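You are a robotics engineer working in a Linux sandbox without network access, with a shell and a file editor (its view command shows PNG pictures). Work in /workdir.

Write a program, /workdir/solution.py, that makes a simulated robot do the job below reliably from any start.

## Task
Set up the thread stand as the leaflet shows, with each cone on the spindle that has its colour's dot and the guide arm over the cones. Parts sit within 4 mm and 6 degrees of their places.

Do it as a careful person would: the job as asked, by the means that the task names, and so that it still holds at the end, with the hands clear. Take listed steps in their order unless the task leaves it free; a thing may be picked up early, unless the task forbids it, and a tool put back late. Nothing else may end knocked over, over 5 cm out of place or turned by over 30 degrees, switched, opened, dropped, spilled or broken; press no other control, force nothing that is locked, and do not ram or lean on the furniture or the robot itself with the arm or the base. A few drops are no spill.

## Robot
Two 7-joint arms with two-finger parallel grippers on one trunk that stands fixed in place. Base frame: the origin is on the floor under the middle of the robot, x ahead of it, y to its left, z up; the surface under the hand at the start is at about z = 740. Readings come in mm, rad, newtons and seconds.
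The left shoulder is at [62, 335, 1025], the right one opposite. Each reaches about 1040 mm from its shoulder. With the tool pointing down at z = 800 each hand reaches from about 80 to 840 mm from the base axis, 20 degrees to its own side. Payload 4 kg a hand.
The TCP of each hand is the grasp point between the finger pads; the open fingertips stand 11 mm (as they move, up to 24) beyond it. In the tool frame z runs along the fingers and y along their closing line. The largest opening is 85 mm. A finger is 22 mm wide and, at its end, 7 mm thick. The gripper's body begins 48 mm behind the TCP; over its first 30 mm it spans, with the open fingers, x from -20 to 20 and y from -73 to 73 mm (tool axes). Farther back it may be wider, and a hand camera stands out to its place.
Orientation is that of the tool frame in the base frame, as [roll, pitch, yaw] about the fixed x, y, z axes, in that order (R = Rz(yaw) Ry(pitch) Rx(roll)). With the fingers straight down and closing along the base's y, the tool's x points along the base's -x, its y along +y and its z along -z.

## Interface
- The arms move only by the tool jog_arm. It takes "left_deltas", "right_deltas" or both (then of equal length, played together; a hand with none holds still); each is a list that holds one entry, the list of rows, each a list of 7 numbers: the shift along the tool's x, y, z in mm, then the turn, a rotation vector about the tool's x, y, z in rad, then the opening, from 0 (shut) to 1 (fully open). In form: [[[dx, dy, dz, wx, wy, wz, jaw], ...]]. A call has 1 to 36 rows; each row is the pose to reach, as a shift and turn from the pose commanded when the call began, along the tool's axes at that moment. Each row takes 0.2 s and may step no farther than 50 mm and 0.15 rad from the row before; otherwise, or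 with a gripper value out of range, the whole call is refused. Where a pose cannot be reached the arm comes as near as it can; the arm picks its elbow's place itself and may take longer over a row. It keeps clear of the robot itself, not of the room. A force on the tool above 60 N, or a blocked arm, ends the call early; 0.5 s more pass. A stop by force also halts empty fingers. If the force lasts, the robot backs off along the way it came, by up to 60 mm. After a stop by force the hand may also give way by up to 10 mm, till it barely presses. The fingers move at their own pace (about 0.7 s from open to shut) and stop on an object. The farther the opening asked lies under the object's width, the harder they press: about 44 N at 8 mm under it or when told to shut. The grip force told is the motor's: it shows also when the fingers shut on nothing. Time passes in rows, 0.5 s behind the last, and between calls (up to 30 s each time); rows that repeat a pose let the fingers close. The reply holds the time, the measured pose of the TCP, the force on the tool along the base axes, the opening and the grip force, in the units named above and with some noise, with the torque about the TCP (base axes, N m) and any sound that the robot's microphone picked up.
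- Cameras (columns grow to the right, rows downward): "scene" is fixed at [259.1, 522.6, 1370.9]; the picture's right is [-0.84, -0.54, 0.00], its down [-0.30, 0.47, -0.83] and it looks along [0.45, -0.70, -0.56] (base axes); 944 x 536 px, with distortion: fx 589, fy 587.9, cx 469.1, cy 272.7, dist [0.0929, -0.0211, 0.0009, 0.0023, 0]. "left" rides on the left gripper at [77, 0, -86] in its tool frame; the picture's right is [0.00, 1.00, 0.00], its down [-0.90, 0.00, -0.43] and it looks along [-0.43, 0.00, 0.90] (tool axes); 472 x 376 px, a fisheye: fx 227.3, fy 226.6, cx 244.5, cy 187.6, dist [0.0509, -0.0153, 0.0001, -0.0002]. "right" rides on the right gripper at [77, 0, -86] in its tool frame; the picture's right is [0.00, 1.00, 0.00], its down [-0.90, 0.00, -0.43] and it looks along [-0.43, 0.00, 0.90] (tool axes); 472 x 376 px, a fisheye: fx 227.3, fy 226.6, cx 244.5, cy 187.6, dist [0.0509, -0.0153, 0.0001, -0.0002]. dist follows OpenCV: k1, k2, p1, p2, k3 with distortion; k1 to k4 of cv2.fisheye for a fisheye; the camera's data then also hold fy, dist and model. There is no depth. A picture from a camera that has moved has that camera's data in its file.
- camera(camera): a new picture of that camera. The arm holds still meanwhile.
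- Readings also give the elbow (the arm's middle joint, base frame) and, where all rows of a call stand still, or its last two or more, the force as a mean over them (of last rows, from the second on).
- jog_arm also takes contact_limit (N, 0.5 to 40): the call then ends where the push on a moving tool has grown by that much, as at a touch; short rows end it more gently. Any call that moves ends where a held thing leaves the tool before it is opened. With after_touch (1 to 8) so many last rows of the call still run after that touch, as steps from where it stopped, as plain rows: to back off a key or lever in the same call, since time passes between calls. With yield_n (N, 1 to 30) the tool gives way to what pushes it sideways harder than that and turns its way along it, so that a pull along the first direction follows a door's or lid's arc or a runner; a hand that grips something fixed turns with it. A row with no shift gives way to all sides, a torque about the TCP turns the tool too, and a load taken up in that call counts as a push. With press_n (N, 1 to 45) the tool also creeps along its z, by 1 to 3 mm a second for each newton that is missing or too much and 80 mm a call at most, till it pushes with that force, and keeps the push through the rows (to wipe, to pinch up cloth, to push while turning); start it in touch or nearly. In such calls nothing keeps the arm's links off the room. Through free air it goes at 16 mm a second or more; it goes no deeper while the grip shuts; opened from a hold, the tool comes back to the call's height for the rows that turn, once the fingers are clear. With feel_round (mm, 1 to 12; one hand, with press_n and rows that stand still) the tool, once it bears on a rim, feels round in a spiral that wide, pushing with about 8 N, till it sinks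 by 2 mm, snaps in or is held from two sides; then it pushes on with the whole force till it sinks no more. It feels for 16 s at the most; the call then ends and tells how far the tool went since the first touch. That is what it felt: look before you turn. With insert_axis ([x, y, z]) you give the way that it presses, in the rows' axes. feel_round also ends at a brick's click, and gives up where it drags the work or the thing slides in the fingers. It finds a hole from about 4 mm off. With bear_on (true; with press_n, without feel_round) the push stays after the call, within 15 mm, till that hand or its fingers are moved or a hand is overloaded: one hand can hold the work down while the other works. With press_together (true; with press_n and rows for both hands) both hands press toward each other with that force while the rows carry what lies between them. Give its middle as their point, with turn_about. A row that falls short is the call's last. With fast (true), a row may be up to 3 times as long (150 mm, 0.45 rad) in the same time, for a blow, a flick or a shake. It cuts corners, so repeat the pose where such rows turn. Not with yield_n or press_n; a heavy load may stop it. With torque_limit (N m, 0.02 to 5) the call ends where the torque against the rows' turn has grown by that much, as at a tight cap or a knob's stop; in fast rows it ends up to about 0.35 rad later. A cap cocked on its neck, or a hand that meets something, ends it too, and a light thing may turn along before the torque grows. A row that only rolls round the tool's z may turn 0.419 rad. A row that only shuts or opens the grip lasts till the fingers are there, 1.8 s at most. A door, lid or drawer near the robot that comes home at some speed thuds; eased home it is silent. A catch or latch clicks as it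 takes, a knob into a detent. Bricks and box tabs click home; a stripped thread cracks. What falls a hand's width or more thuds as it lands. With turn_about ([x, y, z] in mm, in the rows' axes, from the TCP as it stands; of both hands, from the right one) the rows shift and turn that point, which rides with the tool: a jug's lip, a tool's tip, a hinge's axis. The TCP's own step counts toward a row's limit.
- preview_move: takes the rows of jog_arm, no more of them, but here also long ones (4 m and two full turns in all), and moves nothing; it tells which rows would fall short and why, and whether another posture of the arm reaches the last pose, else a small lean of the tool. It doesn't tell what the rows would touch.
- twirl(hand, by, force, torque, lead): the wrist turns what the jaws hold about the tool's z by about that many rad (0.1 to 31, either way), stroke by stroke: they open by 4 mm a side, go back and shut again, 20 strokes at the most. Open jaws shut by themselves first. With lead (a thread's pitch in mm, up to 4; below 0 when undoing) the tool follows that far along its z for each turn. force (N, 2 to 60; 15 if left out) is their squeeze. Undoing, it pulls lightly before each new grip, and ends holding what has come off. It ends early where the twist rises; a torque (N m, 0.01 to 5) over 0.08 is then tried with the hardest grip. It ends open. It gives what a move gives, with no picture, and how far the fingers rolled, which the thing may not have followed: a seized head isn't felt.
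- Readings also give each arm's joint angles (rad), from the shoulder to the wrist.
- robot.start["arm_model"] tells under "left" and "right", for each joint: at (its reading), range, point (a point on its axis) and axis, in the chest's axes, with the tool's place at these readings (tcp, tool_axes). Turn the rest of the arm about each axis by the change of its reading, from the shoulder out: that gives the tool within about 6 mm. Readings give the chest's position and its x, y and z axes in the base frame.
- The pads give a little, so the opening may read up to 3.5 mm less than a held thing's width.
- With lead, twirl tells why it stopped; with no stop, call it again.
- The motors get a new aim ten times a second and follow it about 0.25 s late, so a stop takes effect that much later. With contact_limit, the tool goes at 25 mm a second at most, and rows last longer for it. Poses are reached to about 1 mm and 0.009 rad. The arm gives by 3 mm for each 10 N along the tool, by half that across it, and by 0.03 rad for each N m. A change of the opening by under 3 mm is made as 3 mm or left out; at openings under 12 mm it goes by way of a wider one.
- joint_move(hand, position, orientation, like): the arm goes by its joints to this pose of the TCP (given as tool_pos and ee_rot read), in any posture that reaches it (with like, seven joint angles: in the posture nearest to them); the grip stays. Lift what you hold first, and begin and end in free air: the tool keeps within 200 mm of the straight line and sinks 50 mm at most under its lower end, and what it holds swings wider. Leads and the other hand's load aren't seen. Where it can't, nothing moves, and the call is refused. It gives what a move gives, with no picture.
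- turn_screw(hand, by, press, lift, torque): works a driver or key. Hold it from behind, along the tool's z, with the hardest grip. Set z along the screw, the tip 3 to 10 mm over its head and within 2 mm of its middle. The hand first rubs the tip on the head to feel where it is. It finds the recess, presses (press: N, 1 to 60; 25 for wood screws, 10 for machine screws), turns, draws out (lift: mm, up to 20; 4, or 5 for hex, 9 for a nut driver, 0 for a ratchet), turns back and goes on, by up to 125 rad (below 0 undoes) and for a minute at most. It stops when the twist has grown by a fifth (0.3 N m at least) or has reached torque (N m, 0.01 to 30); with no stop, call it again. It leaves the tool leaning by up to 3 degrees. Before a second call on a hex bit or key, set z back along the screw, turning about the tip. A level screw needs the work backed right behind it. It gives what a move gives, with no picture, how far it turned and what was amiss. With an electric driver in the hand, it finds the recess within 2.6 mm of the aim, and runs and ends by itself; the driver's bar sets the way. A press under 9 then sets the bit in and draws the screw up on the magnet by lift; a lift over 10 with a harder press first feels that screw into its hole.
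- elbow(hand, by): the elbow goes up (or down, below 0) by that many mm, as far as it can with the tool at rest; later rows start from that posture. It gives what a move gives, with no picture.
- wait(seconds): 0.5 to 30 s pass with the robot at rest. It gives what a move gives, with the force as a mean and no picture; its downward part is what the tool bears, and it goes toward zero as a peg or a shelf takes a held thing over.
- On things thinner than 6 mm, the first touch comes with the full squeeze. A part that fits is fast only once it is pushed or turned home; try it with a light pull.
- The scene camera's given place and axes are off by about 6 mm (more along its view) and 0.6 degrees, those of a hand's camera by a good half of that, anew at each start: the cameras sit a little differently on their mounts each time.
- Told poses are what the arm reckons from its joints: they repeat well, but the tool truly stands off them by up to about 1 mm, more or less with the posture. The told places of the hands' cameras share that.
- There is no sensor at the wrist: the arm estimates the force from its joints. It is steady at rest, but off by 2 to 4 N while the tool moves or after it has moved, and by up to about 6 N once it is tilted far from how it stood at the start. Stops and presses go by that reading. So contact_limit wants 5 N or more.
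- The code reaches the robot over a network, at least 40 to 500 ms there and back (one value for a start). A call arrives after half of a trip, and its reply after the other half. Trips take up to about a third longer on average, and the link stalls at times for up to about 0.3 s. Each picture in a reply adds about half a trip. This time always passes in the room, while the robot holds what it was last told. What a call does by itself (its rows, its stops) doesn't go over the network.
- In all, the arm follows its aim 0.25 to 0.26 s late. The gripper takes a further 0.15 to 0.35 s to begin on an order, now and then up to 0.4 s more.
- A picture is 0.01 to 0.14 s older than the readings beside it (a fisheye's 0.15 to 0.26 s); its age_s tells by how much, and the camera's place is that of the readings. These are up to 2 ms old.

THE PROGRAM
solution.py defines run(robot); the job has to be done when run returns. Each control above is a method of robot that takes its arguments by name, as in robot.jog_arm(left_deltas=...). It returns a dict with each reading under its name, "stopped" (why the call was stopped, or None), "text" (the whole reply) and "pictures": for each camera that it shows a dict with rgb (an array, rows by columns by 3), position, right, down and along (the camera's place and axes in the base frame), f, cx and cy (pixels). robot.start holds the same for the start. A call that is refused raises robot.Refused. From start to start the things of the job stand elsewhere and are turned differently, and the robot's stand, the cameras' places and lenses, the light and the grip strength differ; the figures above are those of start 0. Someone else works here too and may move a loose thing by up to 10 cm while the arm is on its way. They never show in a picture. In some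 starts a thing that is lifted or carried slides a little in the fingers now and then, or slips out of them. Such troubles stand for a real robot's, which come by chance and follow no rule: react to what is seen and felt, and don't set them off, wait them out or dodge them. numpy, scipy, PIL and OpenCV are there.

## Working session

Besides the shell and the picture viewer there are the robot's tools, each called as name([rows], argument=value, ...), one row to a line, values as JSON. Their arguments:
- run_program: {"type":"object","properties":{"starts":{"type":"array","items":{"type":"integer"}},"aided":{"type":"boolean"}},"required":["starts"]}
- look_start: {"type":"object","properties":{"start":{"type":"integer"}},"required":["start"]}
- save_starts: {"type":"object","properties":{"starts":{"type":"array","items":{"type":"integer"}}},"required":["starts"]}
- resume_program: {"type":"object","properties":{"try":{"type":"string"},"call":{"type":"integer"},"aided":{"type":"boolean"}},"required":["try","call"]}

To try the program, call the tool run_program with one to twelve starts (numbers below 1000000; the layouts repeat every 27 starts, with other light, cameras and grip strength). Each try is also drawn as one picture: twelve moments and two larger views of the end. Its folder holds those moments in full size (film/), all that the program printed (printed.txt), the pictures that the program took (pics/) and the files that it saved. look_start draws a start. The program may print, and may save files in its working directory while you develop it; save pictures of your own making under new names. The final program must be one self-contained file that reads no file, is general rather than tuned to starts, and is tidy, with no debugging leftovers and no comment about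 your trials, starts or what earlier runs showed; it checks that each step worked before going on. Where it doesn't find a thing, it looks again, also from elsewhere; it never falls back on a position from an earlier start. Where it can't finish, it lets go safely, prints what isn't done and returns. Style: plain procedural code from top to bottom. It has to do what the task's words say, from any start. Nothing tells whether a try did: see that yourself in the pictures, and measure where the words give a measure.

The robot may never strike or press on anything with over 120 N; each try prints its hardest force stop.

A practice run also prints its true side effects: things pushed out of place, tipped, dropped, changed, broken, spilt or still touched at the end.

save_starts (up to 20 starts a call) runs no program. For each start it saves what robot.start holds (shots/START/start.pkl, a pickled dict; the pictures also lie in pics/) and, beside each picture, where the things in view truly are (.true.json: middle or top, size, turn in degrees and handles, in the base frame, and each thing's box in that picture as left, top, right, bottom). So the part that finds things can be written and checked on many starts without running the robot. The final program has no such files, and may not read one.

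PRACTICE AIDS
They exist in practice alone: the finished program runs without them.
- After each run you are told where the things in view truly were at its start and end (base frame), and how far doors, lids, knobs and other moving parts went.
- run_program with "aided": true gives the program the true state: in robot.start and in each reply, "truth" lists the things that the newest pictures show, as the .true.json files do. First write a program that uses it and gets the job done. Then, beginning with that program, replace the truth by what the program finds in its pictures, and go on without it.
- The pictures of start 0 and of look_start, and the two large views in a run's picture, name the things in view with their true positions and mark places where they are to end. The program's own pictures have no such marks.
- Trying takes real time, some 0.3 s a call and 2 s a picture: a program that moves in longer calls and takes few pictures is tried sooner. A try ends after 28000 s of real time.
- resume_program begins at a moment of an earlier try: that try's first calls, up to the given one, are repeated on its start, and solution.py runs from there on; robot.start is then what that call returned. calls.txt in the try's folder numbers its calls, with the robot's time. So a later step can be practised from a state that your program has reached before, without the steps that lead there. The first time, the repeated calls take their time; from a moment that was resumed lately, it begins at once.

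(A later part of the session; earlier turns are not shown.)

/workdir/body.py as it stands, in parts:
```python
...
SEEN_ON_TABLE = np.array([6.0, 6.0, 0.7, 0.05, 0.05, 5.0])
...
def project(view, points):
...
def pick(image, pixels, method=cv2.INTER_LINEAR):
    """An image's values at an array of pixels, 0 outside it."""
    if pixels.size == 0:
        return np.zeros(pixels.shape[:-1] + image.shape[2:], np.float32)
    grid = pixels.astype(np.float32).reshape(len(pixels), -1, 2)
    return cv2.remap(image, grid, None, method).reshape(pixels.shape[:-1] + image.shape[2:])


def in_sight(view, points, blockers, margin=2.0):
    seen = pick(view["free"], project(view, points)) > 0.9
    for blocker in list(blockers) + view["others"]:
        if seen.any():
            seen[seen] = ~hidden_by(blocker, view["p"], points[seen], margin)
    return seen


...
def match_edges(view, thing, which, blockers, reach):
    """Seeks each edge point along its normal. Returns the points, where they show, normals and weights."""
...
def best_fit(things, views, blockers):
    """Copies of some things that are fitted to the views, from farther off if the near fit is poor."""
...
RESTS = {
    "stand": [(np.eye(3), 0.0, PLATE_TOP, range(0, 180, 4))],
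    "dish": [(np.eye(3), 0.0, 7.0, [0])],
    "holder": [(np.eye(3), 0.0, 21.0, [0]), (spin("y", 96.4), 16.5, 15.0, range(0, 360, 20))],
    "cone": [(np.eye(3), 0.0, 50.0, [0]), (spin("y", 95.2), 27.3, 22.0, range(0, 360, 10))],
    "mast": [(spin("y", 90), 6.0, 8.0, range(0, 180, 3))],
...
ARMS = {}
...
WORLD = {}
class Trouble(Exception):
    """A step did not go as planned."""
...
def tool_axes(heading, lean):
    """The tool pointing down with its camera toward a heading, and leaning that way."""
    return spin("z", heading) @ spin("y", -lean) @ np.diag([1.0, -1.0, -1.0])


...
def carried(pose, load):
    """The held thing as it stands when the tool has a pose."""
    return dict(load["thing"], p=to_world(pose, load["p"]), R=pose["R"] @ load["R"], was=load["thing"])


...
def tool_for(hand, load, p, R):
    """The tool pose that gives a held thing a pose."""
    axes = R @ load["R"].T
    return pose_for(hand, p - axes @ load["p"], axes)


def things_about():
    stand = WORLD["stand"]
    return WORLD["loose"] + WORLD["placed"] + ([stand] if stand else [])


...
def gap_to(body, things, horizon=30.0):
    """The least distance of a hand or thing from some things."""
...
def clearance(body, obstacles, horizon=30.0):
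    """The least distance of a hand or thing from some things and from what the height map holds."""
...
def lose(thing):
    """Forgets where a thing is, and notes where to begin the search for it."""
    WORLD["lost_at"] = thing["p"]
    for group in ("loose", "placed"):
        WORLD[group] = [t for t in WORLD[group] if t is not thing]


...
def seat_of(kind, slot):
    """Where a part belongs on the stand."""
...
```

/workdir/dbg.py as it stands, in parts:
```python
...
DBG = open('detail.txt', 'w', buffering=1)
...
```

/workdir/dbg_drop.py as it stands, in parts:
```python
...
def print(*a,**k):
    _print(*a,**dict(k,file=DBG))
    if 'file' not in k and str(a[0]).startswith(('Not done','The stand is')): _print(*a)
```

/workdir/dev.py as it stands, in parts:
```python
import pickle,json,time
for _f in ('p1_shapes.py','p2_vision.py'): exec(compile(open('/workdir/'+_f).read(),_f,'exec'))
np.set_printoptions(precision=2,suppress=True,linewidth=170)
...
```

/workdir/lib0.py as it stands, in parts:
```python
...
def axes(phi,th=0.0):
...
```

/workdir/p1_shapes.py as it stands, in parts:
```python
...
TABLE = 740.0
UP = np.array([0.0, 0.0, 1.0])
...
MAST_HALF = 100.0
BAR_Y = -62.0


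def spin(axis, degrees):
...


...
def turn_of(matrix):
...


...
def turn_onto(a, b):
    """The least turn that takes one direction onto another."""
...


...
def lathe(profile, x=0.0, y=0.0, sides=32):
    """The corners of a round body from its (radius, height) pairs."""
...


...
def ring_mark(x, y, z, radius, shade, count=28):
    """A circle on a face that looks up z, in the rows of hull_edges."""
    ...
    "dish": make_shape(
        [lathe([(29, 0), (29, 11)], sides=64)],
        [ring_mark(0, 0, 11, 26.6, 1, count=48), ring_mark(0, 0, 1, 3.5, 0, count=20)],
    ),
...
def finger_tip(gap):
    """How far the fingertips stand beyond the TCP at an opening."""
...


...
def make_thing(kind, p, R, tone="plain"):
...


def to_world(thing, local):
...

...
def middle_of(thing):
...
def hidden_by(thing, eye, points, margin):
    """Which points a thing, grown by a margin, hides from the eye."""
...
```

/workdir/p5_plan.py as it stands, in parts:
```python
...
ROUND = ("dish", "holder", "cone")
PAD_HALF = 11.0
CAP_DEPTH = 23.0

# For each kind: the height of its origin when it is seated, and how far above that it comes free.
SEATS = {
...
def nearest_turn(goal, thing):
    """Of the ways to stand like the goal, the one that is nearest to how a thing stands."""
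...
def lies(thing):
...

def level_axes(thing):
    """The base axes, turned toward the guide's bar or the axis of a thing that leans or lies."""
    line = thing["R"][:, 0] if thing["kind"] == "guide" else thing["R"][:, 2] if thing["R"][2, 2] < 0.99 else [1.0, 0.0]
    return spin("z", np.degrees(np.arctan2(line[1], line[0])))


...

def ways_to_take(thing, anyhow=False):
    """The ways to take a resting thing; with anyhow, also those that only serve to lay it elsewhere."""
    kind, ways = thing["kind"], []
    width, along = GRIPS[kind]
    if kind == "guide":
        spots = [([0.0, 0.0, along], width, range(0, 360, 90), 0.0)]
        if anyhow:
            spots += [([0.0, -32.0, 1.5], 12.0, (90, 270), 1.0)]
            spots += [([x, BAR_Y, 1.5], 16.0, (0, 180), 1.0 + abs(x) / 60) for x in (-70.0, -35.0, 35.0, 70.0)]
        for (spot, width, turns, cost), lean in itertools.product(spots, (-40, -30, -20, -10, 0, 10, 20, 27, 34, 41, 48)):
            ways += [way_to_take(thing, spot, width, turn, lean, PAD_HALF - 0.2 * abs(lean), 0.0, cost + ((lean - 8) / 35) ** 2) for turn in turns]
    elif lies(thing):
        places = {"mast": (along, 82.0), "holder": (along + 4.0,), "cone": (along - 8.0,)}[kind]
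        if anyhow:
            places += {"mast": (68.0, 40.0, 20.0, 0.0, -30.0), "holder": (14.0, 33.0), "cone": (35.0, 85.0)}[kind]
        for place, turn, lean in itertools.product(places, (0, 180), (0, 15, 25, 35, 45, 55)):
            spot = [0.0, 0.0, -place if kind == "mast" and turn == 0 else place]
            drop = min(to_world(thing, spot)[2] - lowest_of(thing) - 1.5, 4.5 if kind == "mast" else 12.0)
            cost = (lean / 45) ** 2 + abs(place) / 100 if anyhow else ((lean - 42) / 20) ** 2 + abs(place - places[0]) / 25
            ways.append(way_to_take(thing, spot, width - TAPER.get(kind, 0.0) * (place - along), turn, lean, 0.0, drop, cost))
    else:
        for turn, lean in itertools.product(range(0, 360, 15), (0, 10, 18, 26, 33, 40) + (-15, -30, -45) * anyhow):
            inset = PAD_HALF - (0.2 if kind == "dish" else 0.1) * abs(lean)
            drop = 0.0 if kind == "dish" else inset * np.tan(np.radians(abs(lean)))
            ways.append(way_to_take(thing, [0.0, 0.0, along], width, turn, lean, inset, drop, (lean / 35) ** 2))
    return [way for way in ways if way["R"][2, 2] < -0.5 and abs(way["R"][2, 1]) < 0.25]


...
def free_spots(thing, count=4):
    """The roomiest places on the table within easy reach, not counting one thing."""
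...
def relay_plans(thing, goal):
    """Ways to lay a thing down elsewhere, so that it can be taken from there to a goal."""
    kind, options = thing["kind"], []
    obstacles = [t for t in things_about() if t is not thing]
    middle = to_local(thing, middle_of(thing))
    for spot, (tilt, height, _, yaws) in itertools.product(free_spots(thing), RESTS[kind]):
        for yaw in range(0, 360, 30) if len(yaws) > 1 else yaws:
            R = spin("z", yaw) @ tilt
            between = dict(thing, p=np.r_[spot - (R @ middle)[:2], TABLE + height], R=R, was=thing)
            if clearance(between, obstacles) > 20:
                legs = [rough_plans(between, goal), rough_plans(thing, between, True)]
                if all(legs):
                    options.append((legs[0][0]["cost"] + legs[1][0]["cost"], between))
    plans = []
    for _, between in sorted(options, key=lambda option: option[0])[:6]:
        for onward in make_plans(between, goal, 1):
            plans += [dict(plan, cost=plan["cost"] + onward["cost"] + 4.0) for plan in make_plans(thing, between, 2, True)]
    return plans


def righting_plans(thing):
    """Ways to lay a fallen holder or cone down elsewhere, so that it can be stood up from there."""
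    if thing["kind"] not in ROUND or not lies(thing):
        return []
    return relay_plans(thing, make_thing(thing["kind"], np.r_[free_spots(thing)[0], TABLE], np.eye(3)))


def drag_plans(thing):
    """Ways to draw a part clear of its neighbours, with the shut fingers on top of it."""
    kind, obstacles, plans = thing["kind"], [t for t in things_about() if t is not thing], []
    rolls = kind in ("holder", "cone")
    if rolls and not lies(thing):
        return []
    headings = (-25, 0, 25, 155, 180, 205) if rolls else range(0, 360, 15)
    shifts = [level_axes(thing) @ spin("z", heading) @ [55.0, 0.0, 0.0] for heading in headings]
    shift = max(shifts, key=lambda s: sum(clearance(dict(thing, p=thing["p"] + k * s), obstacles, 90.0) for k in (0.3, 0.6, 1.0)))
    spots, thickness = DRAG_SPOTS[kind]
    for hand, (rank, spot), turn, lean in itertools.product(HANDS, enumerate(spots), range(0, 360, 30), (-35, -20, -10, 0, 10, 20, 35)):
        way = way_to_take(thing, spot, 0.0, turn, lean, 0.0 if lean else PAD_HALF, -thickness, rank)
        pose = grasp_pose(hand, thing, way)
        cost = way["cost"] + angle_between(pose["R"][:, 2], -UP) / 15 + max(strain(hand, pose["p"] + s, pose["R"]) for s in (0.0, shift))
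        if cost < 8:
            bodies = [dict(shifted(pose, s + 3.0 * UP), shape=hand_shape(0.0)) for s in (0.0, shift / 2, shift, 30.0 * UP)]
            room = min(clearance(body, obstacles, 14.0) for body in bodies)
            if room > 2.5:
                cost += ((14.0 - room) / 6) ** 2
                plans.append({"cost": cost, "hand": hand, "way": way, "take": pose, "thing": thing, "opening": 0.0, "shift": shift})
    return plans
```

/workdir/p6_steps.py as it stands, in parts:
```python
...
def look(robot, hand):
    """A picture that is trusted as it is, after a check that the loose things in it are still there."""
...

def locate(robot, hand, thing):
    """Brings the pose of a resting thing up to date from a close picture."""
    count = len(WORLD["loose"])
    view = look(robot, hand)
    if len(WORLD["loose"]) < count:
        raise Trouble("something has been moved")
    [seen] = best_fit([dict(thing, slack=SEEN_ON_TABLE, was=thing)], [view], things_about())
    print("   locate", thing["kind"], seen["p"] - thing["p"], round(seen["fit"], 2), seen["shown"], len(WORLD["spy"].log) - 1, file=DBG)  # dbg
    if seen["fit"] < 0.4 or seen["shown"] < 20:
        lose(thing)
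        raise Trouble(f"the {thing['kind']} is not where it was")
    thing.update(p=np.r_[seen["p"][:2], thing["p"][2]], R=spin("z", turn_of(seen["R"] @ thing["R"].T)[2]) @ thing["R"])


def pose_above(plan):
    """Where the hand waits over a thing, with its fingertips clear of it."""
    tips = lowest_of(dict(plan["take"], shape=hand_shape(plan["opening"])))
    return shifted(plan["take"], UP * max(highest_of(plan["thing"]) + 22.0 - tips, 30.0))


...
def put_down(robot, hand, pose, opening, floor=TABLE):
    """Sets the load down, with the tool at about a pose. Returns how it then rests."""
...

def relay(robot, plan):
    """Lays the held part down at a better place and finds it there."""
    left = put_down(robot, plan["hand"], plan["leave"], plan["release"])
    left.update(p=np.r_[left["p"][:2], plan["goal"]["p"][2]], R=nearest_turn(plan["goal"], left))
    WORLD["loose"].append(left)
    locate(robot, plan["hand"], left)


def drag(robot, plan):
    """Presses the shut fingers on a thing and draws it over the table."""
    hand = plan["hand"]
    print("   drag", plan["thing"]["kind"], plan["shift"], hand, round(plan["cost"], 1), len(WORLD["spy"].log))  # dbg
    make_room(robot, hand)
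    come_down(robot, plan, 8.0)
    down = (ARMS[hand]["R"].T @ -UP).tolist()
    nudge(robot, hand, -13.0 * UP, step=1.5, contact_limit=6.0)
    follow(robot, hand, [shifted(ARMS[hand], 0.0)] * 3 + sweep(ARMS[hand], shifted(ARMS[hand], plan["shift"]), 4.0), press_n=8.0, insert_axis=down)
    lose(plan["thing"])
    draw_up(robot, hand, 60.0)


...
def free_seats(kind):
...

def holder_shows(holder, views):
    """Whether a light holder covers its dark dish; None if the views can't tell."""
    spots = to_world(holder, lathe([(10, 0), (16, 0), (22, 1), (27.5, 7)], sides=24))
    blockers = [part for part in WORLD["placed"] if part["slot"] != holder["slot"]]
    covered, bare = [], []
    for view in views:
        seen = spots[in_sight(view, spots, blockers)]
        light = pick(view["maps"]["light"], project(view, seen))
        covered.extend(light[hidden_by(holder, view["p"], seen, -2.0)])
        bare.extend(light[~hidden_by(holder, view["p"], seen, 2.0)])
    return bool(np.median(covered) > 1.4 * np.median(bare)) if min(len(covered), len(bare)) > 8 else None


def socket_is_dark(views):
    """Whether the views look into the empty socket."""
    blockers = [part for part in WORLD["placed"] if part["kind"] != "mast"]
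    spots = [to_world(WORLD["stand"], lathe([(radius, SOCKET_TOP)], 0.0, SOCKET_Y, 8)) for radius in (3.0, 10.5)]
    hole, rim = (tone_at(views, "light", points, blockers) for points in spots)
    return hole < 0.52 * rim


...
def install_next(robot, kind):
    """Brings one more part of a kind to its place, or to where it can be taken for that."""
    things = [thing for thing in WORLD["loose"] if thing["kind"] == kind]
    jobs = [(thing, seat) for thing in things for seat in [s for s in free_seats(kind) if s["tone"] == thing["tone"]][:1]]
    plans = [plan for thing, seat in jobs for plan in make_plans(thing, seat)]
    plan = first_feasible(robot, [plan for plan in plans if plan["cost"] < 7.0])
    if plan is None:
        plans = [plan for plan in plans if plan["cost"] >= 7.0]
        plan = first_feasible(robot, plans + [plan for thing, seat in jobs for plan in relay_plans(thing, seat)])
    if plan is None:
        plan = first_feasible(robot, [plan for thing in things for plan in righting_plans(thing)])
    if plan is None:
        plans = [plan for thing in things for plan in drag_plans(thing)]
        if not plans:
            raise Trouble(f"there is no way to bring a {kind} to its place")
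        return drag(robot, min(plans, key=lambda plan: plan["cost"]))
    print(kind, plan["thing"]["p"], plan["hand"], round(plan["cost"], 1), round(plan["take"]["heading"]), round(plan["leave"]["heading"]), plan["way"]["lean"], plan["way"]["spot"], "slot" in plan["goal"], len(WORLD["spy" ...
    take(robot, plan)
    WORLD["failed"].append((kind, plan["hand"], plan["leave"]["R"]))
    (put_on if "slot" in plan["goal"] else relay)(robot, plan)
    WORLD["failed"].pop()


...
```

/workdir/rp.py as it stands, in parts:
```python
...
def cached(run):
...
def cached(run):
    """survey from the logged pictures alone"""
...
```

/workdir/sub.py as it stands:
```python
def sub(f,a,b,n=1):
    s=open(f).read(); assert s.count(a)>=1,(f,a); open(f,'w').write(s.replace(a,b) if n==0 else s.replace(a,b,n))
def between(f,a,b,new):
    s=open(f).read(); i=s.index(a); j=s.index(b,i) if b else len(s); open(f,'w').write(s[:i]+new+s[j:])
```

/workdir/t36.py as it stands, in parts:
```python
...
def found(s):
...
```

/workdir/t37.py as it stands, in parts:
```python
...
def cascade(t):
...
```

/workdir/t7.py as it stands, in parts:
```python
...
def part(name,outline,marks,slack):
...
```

```bash
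cd /workdir; python3 - <<'E'
from sub import *
between('p6_steps.py','def holder_shows','def socket_is_dark','''def holder_shows(holder, views):
    """Whether a warm white holder covers its blue-grey dish; None if the views can't tell."""
    spots = to_world(holder, lathe([(10, 0), (16, 0), (22, 1), (27.5, 7)], sides=24))
    blockers = [part for part in WORLD["placed"] if part["slot"] != holder["slot"]]
    contrasts = []
    for view in views:
        seen, maps = spots[in_sight(view, spots, blockers)], view["maps"]
        warmth = pick(maps["red"] - maps["blue"] + 0.05 * np.log(maps["light"] + 0.02), project(view, seen))
        covered, bare = warmth[hidden_by(holder, view["p"], seen, -2.0)], warmth[~hidden_by(holder, view["p"], seen, 2.0)]
        if min(len(covered), len(bare)) > 8:
            contrasts.append(np.median(covered) - np.median(bare))
    return bool(np.mean(contrasts) > 0.04) if contrasts else None


''')
between('p6_steps.py','def locate(','def pose_above','''def turned_over(dish):
    return dict(dish, p=to_world(dish, [0.0, 0.0, DISH_HEIGHT]), R=dish["R"] @ spin("x", 180))


def is_reversed(dish, view):
    """Whether a close view shows that a dish's hollow side is where its flat side was thought to be."""
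    toward = view["p"] - middle_of(dish)
    facing = dish["R"][:, 2] @ toward / np.linalg.norm(toward)
    local, _, _, weights = match_edges(view, dish if facing > 0 else turned_over(dish), "marks", things_about(), 2.0)
    rim = weights[local[:, 2] == DISH_HEIGHT]
    if abs(facing) < 0.5 or len(rim) < 20:
        return False
    return rim.mean() < 0.25 if facing > 0 else rim.mean() > 0.6


def locate(robot, hand, thing):
    """Brings the pose of a resting thing up to date from a close picture, if the fingers don't hide it."""
    count = len(WORLD["loose"])
    view = look(robot, hand)
    if len(WORLD["loose"]) < count:
        raise Trouble("something has been moved")
    [seen] = best_fit([dict(thing, slack=SEEN_ON_TABLE, was=thing)], [view], things_about())
    print("   locate", thing["kind"], seen["p"] - thing["p"], round(seen["fit"], 2), seen["shown"], len(WORLD["spy"].log) - 1, file=DBG)  # dbg
    if seen["shown"] < 20:
        return
    if seen["fit"] < 0.4:
        lose(thing)
        raise Trouble(f"the {thing['kind']} is not where it was")
    thing.update(p=np.r_[seen["p"][:2], thing["p"][2]], R=spin("z", turn_of(seen["R"] @ thing["R"].T)[2]) @ thing["R"])
    if thing["kind"] == "dish" and is_reversed(seen, view):
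        thing.update(turned_over(thing))
        raise Trouble("a dish lies the other way up")


''')
sub('p1_shapes.py','BAR_Y = -62.0\n','BAR_Y = -62.0\nDISH_HEIGHT = 11.0\n')
sub('p1_shapes.py','''[lathe([(29, 0), (29, 11)], sides=64)],
        [ring_mark(0, 0, 11, 26.6''','''[lathe([(29, 0), (29, DISH_HEIGHT)], sides=64)],
        [ring_mark(0, 0, DISH_HEIGHT, 26.6''')
between('p5_plan.py','def level_axes','def ways_to_take','''def upside_down(thing):
    return thing["kind"] == "dish" and thing["R"][2, 2] < -0.3


def level_axes(thing):
    """The base axes, turned toward the guide's bar or the axis of a thing that leans or lies."""
    line = thing["R"][:, 0] if thing["kind"] == "guide" else thing["R"][:, 2] if abs(thing["R"][2, 2]) < 0.99 else [1.0, 0.0]
    return spin("z", np.degrees(np.arctan2(line[1], line[0])))


def way_to_take(thing, spot, width, turn, lean, inset, drop, cost):
    """A grasp at a spot of a thing, told in its level axes. Turn and lean count as if it rested flat.

    The lowest corner of the fingertips lies by inset behind the spot and by drop below it.
    """
    level, side = level_axes(thing), 1.0 if lean >= 0 else -1.0
    frame = turn_onto(level[:, 0] if lies(thing) else UP, thing["R"][:, 2] * (-1 if upside_down(thing) else 1)) @ level
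    R = frame @ tool_axes(turn, lean)
    corner = thing["R"] @ spot - frame @ spin("z", turn) @ [side * inset, 0.0, drop]
    return {"p": (corner - R @ [-side * PAD_HALF, 0.0, finger_tip(width)]) @ level, "R": level.T @ R, "width": width, "cost": cost, "lean": lean, "spot": spot}


''')
sub('p5_plan.py','''place - along), turn, lean, 0.0, drop, cost))
    else:
''','''place - along), turn, lean, 0.0, drop, cost))
        if anyhow and kind == "holder":
            for turn, lean in itertools.product((90, 270), (0, 15, 25, 35)):
                ways.append(way_to_take(thing, [0.0, 0.0, 21.0], 42.0, turn, lean, PAD_HALF - 0.2 * lean, 8.0, 1.0 + (lean / 45) ** 2))
    else:
        along = DISH_HEIGHT - along if upside_down(thing) else along
''')
sub('p5_plan.py','''    for spot, (tilt, height, _, yaws) in itertools.product(free_spots(thing), RESTS[kind]):''','''    for spot, (tilt, height, _, yaws) in itertools.product(free_spots(thing), RESTS[kind] + [ON_EDGE] * upside_down(thing)):''')
sub('p5_plan.py','''CAP_DEPTH = 23.0
''','''CAP_DEPTH = 23.0
ON_EDGE = (spin("y", 90), 29.0, 29.0, range(0, 360, 30))
''')
between('p5_plan.py','def righting_plans','def drag_plans','''def righting_plans(thing):
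    """Ways to lay a fallen part down elsewhere, so that it can be turned upright from there."""
    upright = make_thing(thing["kind"], np.r_[free_spots(thing)[0], TABLE], np.eye(3))
    if upside_down(thing):
        return relay_plans(thing, dict(upright, p=upright["p"] + ON_EDGE[1] * UP, R=spin("z", 90) @ ON_EDGE[0]))
    return relay_plans(thing, upright) if thing["kind"] in ROUND and thing["R"][2, 2] < 0.7 else []


''')
sub('p5_plan.py','''RESTS[kind] + [ON_EDGE] * upside_down(thing)):''','''RESTS[kind] + [ON_EDGE, FACE_DOWN] * upside_down(thing)):''')
sub('p5_plan.py','''ON_EDGE = (spin("y", 90), 29.0, 29.0, range(0, 360, 30))
''','''
# Two more ways for a dish to rest, in the form of RESTS.
ON_EDGE = (spin("y", 90), 29.0, 29.0, range(0, 360, 30))
FACE_DOWN = (spin("y", 180), DISH_HEIGHT, 7.0, [0])
''')
between('p6_steps.py','def relay(','def drag(','''def relay(robot, plan):
    """Lays the held part down at a better place and finds it there."""
    hand, goal = plan["hand"], plan["goal"]
    load = ARMS[hand]["load"]
    left = put_down(robot, hand, tool_for(hand, load, goal["p"], nearest_turn(goal, carried(plan["leave"], load))), plan["release"])
    left.update(p=np.r_[left["p"][:2], goal["p"][2]], R=nearest_turn(goal, left))
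    WORLD["loose"].append(left)
    locate(robot, hand, left)


''')
sub('p6_steps.py','''    things = [thing for thing in WORLD["loose"] if thing["kind"] == kind]
    jobs''','''    things = [thing for thing in WORLD["loose"] if thing["kind"] == kind]
    things = [thing for thing in things if gap_to(thing, [WORLD["stand"]]) < 4.0] or things
    jobs''')
E
cat > t41.py <<'E'
exec(open('t37.py').read().split("for s in [int(a)")[0])
def clean(s,kinds):
    load(s); WORLD['loose']=[t for t in WORLD['loose'] if t['kind'] not in kinds]
a=sys.argv[1]
if a=='1':
    for p in ([440,-145],[800,250],[400,250]):
        clean(55,('dish',)); t=make_thing('dish',[*p,751],spin('x',180)); WORLD['loose'].append(t); print('down',p,round(clearance(t,things_about()[:-2]+things_about()[-1:]))); cascade(t)
    ps=relay_plans(t,free_seats('dish')[0]); p=min(ps,key=lambda p:p['cost']); g=dict(p['goal']); del g['was']; WORLD['loose'][-1]=g; print('edge',g['p'],g['R'][:,2]); cascade(g)
else:
    clean(55,('dish',)); t=make_thing('dish',[*to_world(WORLD['stand'],[60,35,0])[:2],769],spin('x',180)); WORLD['loose'].append(t); print('down on plate'); cascade(t)
    clean(53,('holder',)); t=make_thing('holder',[838,-24,756.5],spin('z',86)@spin('y',96.4)); WORLD['loose'].append(t); print('far holder'); cascade(t)
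    t=found(52); cascade(t)
E
sed -i 's/^exec(open(.t36.py.).*/exec(open("t36.py").read().rsplit("if __name__",1)[0])/' t37.py; sed -i 's/.split("for s in \[int(a)")\[0\]/.rsplit("for s in [int(a)",1)[0]/' t41.py
(python3 t41.py 1 > v/o1.txt 2>&1 &) ; python3 t41.py 2 > v/o2.txt 2>&1; sleep 45; cat v/o1.txt v/o2.txt | sed 's/np.float64//g'
```

```text
down [440, -145] -6
  direct []
Traceback (most recent call last):
  File "/workdir/t41.py", line 7, in <module>
    clean(55,('dish',)); t=make_thing('dish',[*p,751],spin('x',180)); WORLD['loose'].append(t); print('down',p,round(clearance(t,things_about()[:-2]+things_about()[-1:]))); cascade(t)
                                                                                                                                                                             ~~~~~~~^^^
  File "<string>", line 4, in cascade
  File "/workdir/p5_plan.py", line 210, in relay_plans
    for spot, (tilt, height, _, yaws) in itertools.product(free_spots(thing), RESTS[kind] + [ON_EDGE, FACE_DOWN] * upside_down(thing)):
                                                                                            ~~~~~~~~~~~~~~~~~~~~~^~~~~~~~~~~~~~~~~~~~
TypeError: can't multiply sequence by non-int of type 'numpy.bool'
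down on plate
  direct []
Traceback (most recent call last):
  File "/workdir/t41.py", line 10, in <module>
    clean(55,('dish',)); t=make_thing('dish',[*to_world(WORLD['stand'],[60,35,0])[:2],769],spin('x',180)); WORLD['loose'].append(t); print('down on plate'); cascade(t)
                                                                                                                                                             ~~~~~~~^^^
  File "<string>", line 4, in cascade
  File "/workdir/p5_plan.py", line 210, in relay_plans
    for spot, (tilt, height, _, yaws) in itertools.product(free_spots(thing), RESTS[kind] + [ON_EDGE, FACE_DOWN] * upside_down(thing)):
                                                                                            ~~~~~~~~~~~~~~~~~~~~~^~~~~~~~~~~~~~~~~~~~
TypeError: can't multiply sequence by non-int of type 'numpy.bool'
```

```bash
cd /workdir; python3 - <<'E'
from sub import *
sub('p5_plan.py','''    for spot, (tilt, height, _, yaws) in itertools.product(free_spots(thing), RESTS[kind] + [ON_EDGE, FACE_DOWN] * upside_down(thing)):''','''    rests = [ON_EDGE, FACE_DOWN] if upside_down(thing) else RESTS[kind]
    for spot, (tilt, height, _, yaws) in itertools.product(free_spots(thing), rests):''')
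E
sed -i 's/\[440,-145\],/[420,100],/' t41.py
(python3 t41.py 1 > v/o1.txt 2>&1 &) ; python3 t41.py 2 > v/o2.txt 2>&1; sleep 90; cat v/o1.txt v/o2.txt | sed 's/np.float64//g'
```

```text
down [420, 100] -1
  direct []
  relay [((9.4), 'left', -30, -45, 30, 61), ((9.5), 'left', -30, -30, 30, 61)]
  right [((7.5), 'left', -30, 15, 30, 61), ((7.5), 'left', -30, 30, 30, 61)]
  drag [(0.0, 'right', 0, 60, 0, ''), (0.0, 'right', 0, 30, 0, '')] [-55.   0.   0.] 39
down [800, 250] -71
  direct []
  relay []
  right []
  drag [] [] 22
down [400, 250] -1
  direct []
  relay [((9.4), 'left', -30, -60, 30, 61), ((9.4), 'left', -30, -45, 30, 61)]
  right [((7.5), 'left', -30, 30, 30, 61), ((7.5), 'left', -30, 45, 30, 61)]
  drag [(0.8, 'left', 0, 0, 0, ''), (0.8, 'left', 0, -30, 0, '')] [55.  0.  0.] 28
edge [490.  345.5 769. ] [-0. -1.  0.]
  direct [((4.1), 'left', 40, -90, 50, 40), ((4.1), 'left', 40, -90, 50, 40)]
  relay [((9.2), 'left', 40, -90, 50, 40), ((9.3), 'left', 40, -90, 50, 40)]
  right [(6.3, 'left', 40, -90, 50, 40), (6.4, 'left', 40, -90, 50, 40)]
  drag [(3.9, 'left', 35, -90, 55, ''), (4.3, 'left', -35, 90, 60, '')] [-55.   0.   0.] 13
down on plate
  direct []
  relay [((12.4), 'left', -30, 90, 30, 61), ((12.6), 'left', -30, 90, 30, 61)]
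  right [((10.0), 'left', -30, 90, 30, 61), ((11.2), 'left', -30, 105, 30, 61)]
  drag [((0.6), 'right', 0, 0, 0, ''), ((0.8), 'right', 0, -30, 0, '')] [-14.24 -53.13   0.  ] 35
far holder
  direct []
  relay []
  right []
  drag [] [] 10
  direct [((4.9), 'left', 55, -99, 29, 35), ((4.9), 'left', 55, -99, 29, 35)]
  relay [(5.8, 'left', 35, -99, 9, 55), (5.8, 'left', 35, -99, 9, 55)]
  right [(5.3, 'left', 0, -99, 26, 6), (5.3, 'left', 0, 81, 26, 6)]
  drag [(0.8, 'left', -20, 81, 6, ''), (0.9, 'left', 20, -99, 6, '')] [30.99 45.44  0.  ] 13
```

```bash
cd /workdir; cat mkstate.py dbg_resume.py; grep -n "^dish\|DROP\|found" runs/015_start67/detail.txt | head -14 | cut -c1-120; cat > t42.py <<'E'
exec(open('t37.py').read().rsplit("for s in [int(a)",1)[0])
cached('015_start73'); WORLD['loose']=[t for t in WORLD['loose'] if t['kind'] not in ('dish','holder')]; WORLD['placed']=[seat_of('dish',k) for k in range(3)]+[seat_of('holder',k) for k in (1,0)]
t=make_thing('holder',[840,-24,756.5],spin('z',86)@spin('y',96.4)); WORLD['loose'].append(t); cascade(t)
E
python3 t42.py | sed 's/np.float64//g'
```

```text
# mkstate.py RUN nplaced : world state for a resumed test
exec(open('/workdir/rp.py').read())
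import re
run,n=sys.argv[1],int(sys.argv[2]); cached(run)
det=[l for l in open(f'runs/{run}/detail.txt') if re.match(r'(dish|holder|cone|mast|guide) \[',l)]
for kind in ORDER[:n]:
    seat=free_seats(kind)[0]
    if len(sys.argv)>3 and kind=='cone': seat=[s for s in free_seats(kind) if s['tone']==sys.argv[3].split(',')[sum(t['kind']=='cone' for t in WORLD['placed'])]][0]
    taken=[np.array(l.split('[')[1].split(']')[0].split(),float) for l in det if l.startswith(kind)]
    c=[t for t in WORLD['loose'] if (t['kind'],t['tone'])==(kind,seat['tone'])]
    lose(min(c,key=lambda t:min(np.linalg.norm(t['p']-q) for q in taken))); WORLD['placed'].append(seat)
lose([t for t in WORLD['loose'] if t['kind']==ORDER[n]][0])
pickle.dump(({k:v for k,v in WORLD.items() if k not in('spy','reply')},MOUNTS),open('/workdir/state.pkl','wb'))
print([(t['kind'],t['p']) for t in WORLD['loose']],missed_parts())
_wake=wake_up
def wake_up(robot):
    st=dict(robot.start); old,_=pickle.load(open('/workdir/runs/%s/log.pkl'%RESUMED,'rb'))
    for k in ('pictures','arm_model'): st[k]=old[k]
    robot.start=st
    _wake(robot)
    W,M=pickle.load(open('/workdir/state.pkl','rb')); WORLD.update(W); MOUNTS.update(M)
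    for t in things_about(): t['shape']=SHAPES[t['kind']]
    for h in HANDS: ARMS[h]['heading']=pose_for(h,ARMS[h]['p'],ARMS[h]['R'])['heading']; ARMS[h]['opening']=measured(h)['gap']
1:dish [714.41 158.91 739.68] left 2.8 -15 -19 18 [0.0, 0.0, 1.5] True 66
7:DROP dish 78 8 [628.14 -29.44 878.72]
12:   found [('dish', 662.0, 44.0, 740.0, 1.0, 0.94)] [] 96
13:dish [413.43  10.31 740.15] right 2.9 -30 -19 18 [0.0, 0.0, 1.5] True 97
24:dish [662.4   43.56 740.03] right 2.9 75 71 18 [0.0, 0.0, 1.5] True 117
35:dish [ 411.12 -143.57  740.22] right 3.1 -60 -48 18 [0.0, 0.0, 1.5] True 137
41:DROP dish 150 4 [ 480.86 -169.41  880.51]
44:   found [('dish', 439.0, -145.0, 740.0, 1.0, 0.94)] [] 160
45:dish [ 438.52 -144.66  740.05] left 3.4 -120 -61 26 [0.0, 0.0, 1.5] True 163
51:DROP dish 176 4 [ 464.68 -150.35  878.23]
54:   found [('dish', 458.0, -152.0, 740.0, 1.0, 0.9)] [] 188
55:dish [ 457.88 -151.96  740.07] left 3.7 -105 -92 18 [0.0, 0.0, 1.5] True 191
169:   found [('holder', 583.0, -211.0, 772.0, 1.0, np.float64(0.77))] [] 433
200:   found [('cone', 404.0, -236.0, 740.0, 1.0, 0.91)] [('holder', 'plain', 1)] 528
  direct []
  relay [((13.9), 'left', 35, -4, 36, 26), ((13.9), 'left', 35, -4, 36, 12)]
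  right [((7.8), 'left', 35, -4, 36, 8), ((7.8), 'left', 35, -4, 36, 8)]
  drag [(2.8, 'left', 35, -34, 39, ''), (2.8, 'left', 35, -4, 36, '')] [ 3.84 54.87  0.  ] 10
```

```bash
cd /workdir && ls && cat build.sh && wc -l p[1-9]_*.py
```

```text
__pycache__
askew.py
body.py
build.sh
dbg.py
dbg_drop.py
dbg_resume.py
detail.txt
dev.py
ex1.py
ex2.py
g0.py
he0.pkl
lib0.py
m0.pkl
mkstate.py
mont.py
old
p1_shapes.py
p2_vision.py
p3_motion.py
p4_survey.py
p5_plan.py
p6_steps.py
pics
rp.py
runs
rv.py
shots
showlog.py
slips.py
snaps.py
solution.py
start0
state.pkl
sub.py
t1.py
t10.py
t11.py
t12.py
t13.py
t14.py
t15.py
t16.py
t17.py
t18.py
t2.py
t20.py
t21.py
t22.py
t23.py
t24.py
t3.py
t30.py
t31.py
t32.py
t33.py
t34.py
t35.py
t36.py
t37.py
t38.py
t39.py
t4.py
t40.py
t41.py
t42.py
t5.py
t6.py
t7.py
t8.py
t9.py
tab.py
tilts.py
v
#!/bin/bash
cd /workdir; cat p[1-9]_*.py > body.py
if [ "$1" = final ]; then grep -v '# dbg$' body.py > solution.py; else cat body.py dbg.py > solution.py; fi
python3 -m py_compile solution.py
   254 p1_shapes.py
   379 p2_vision.py
   395 p3_motion.py
   278 p4_survey.py
   256 p5_plan.py
   554 p6_steps.py
  2116 total
```

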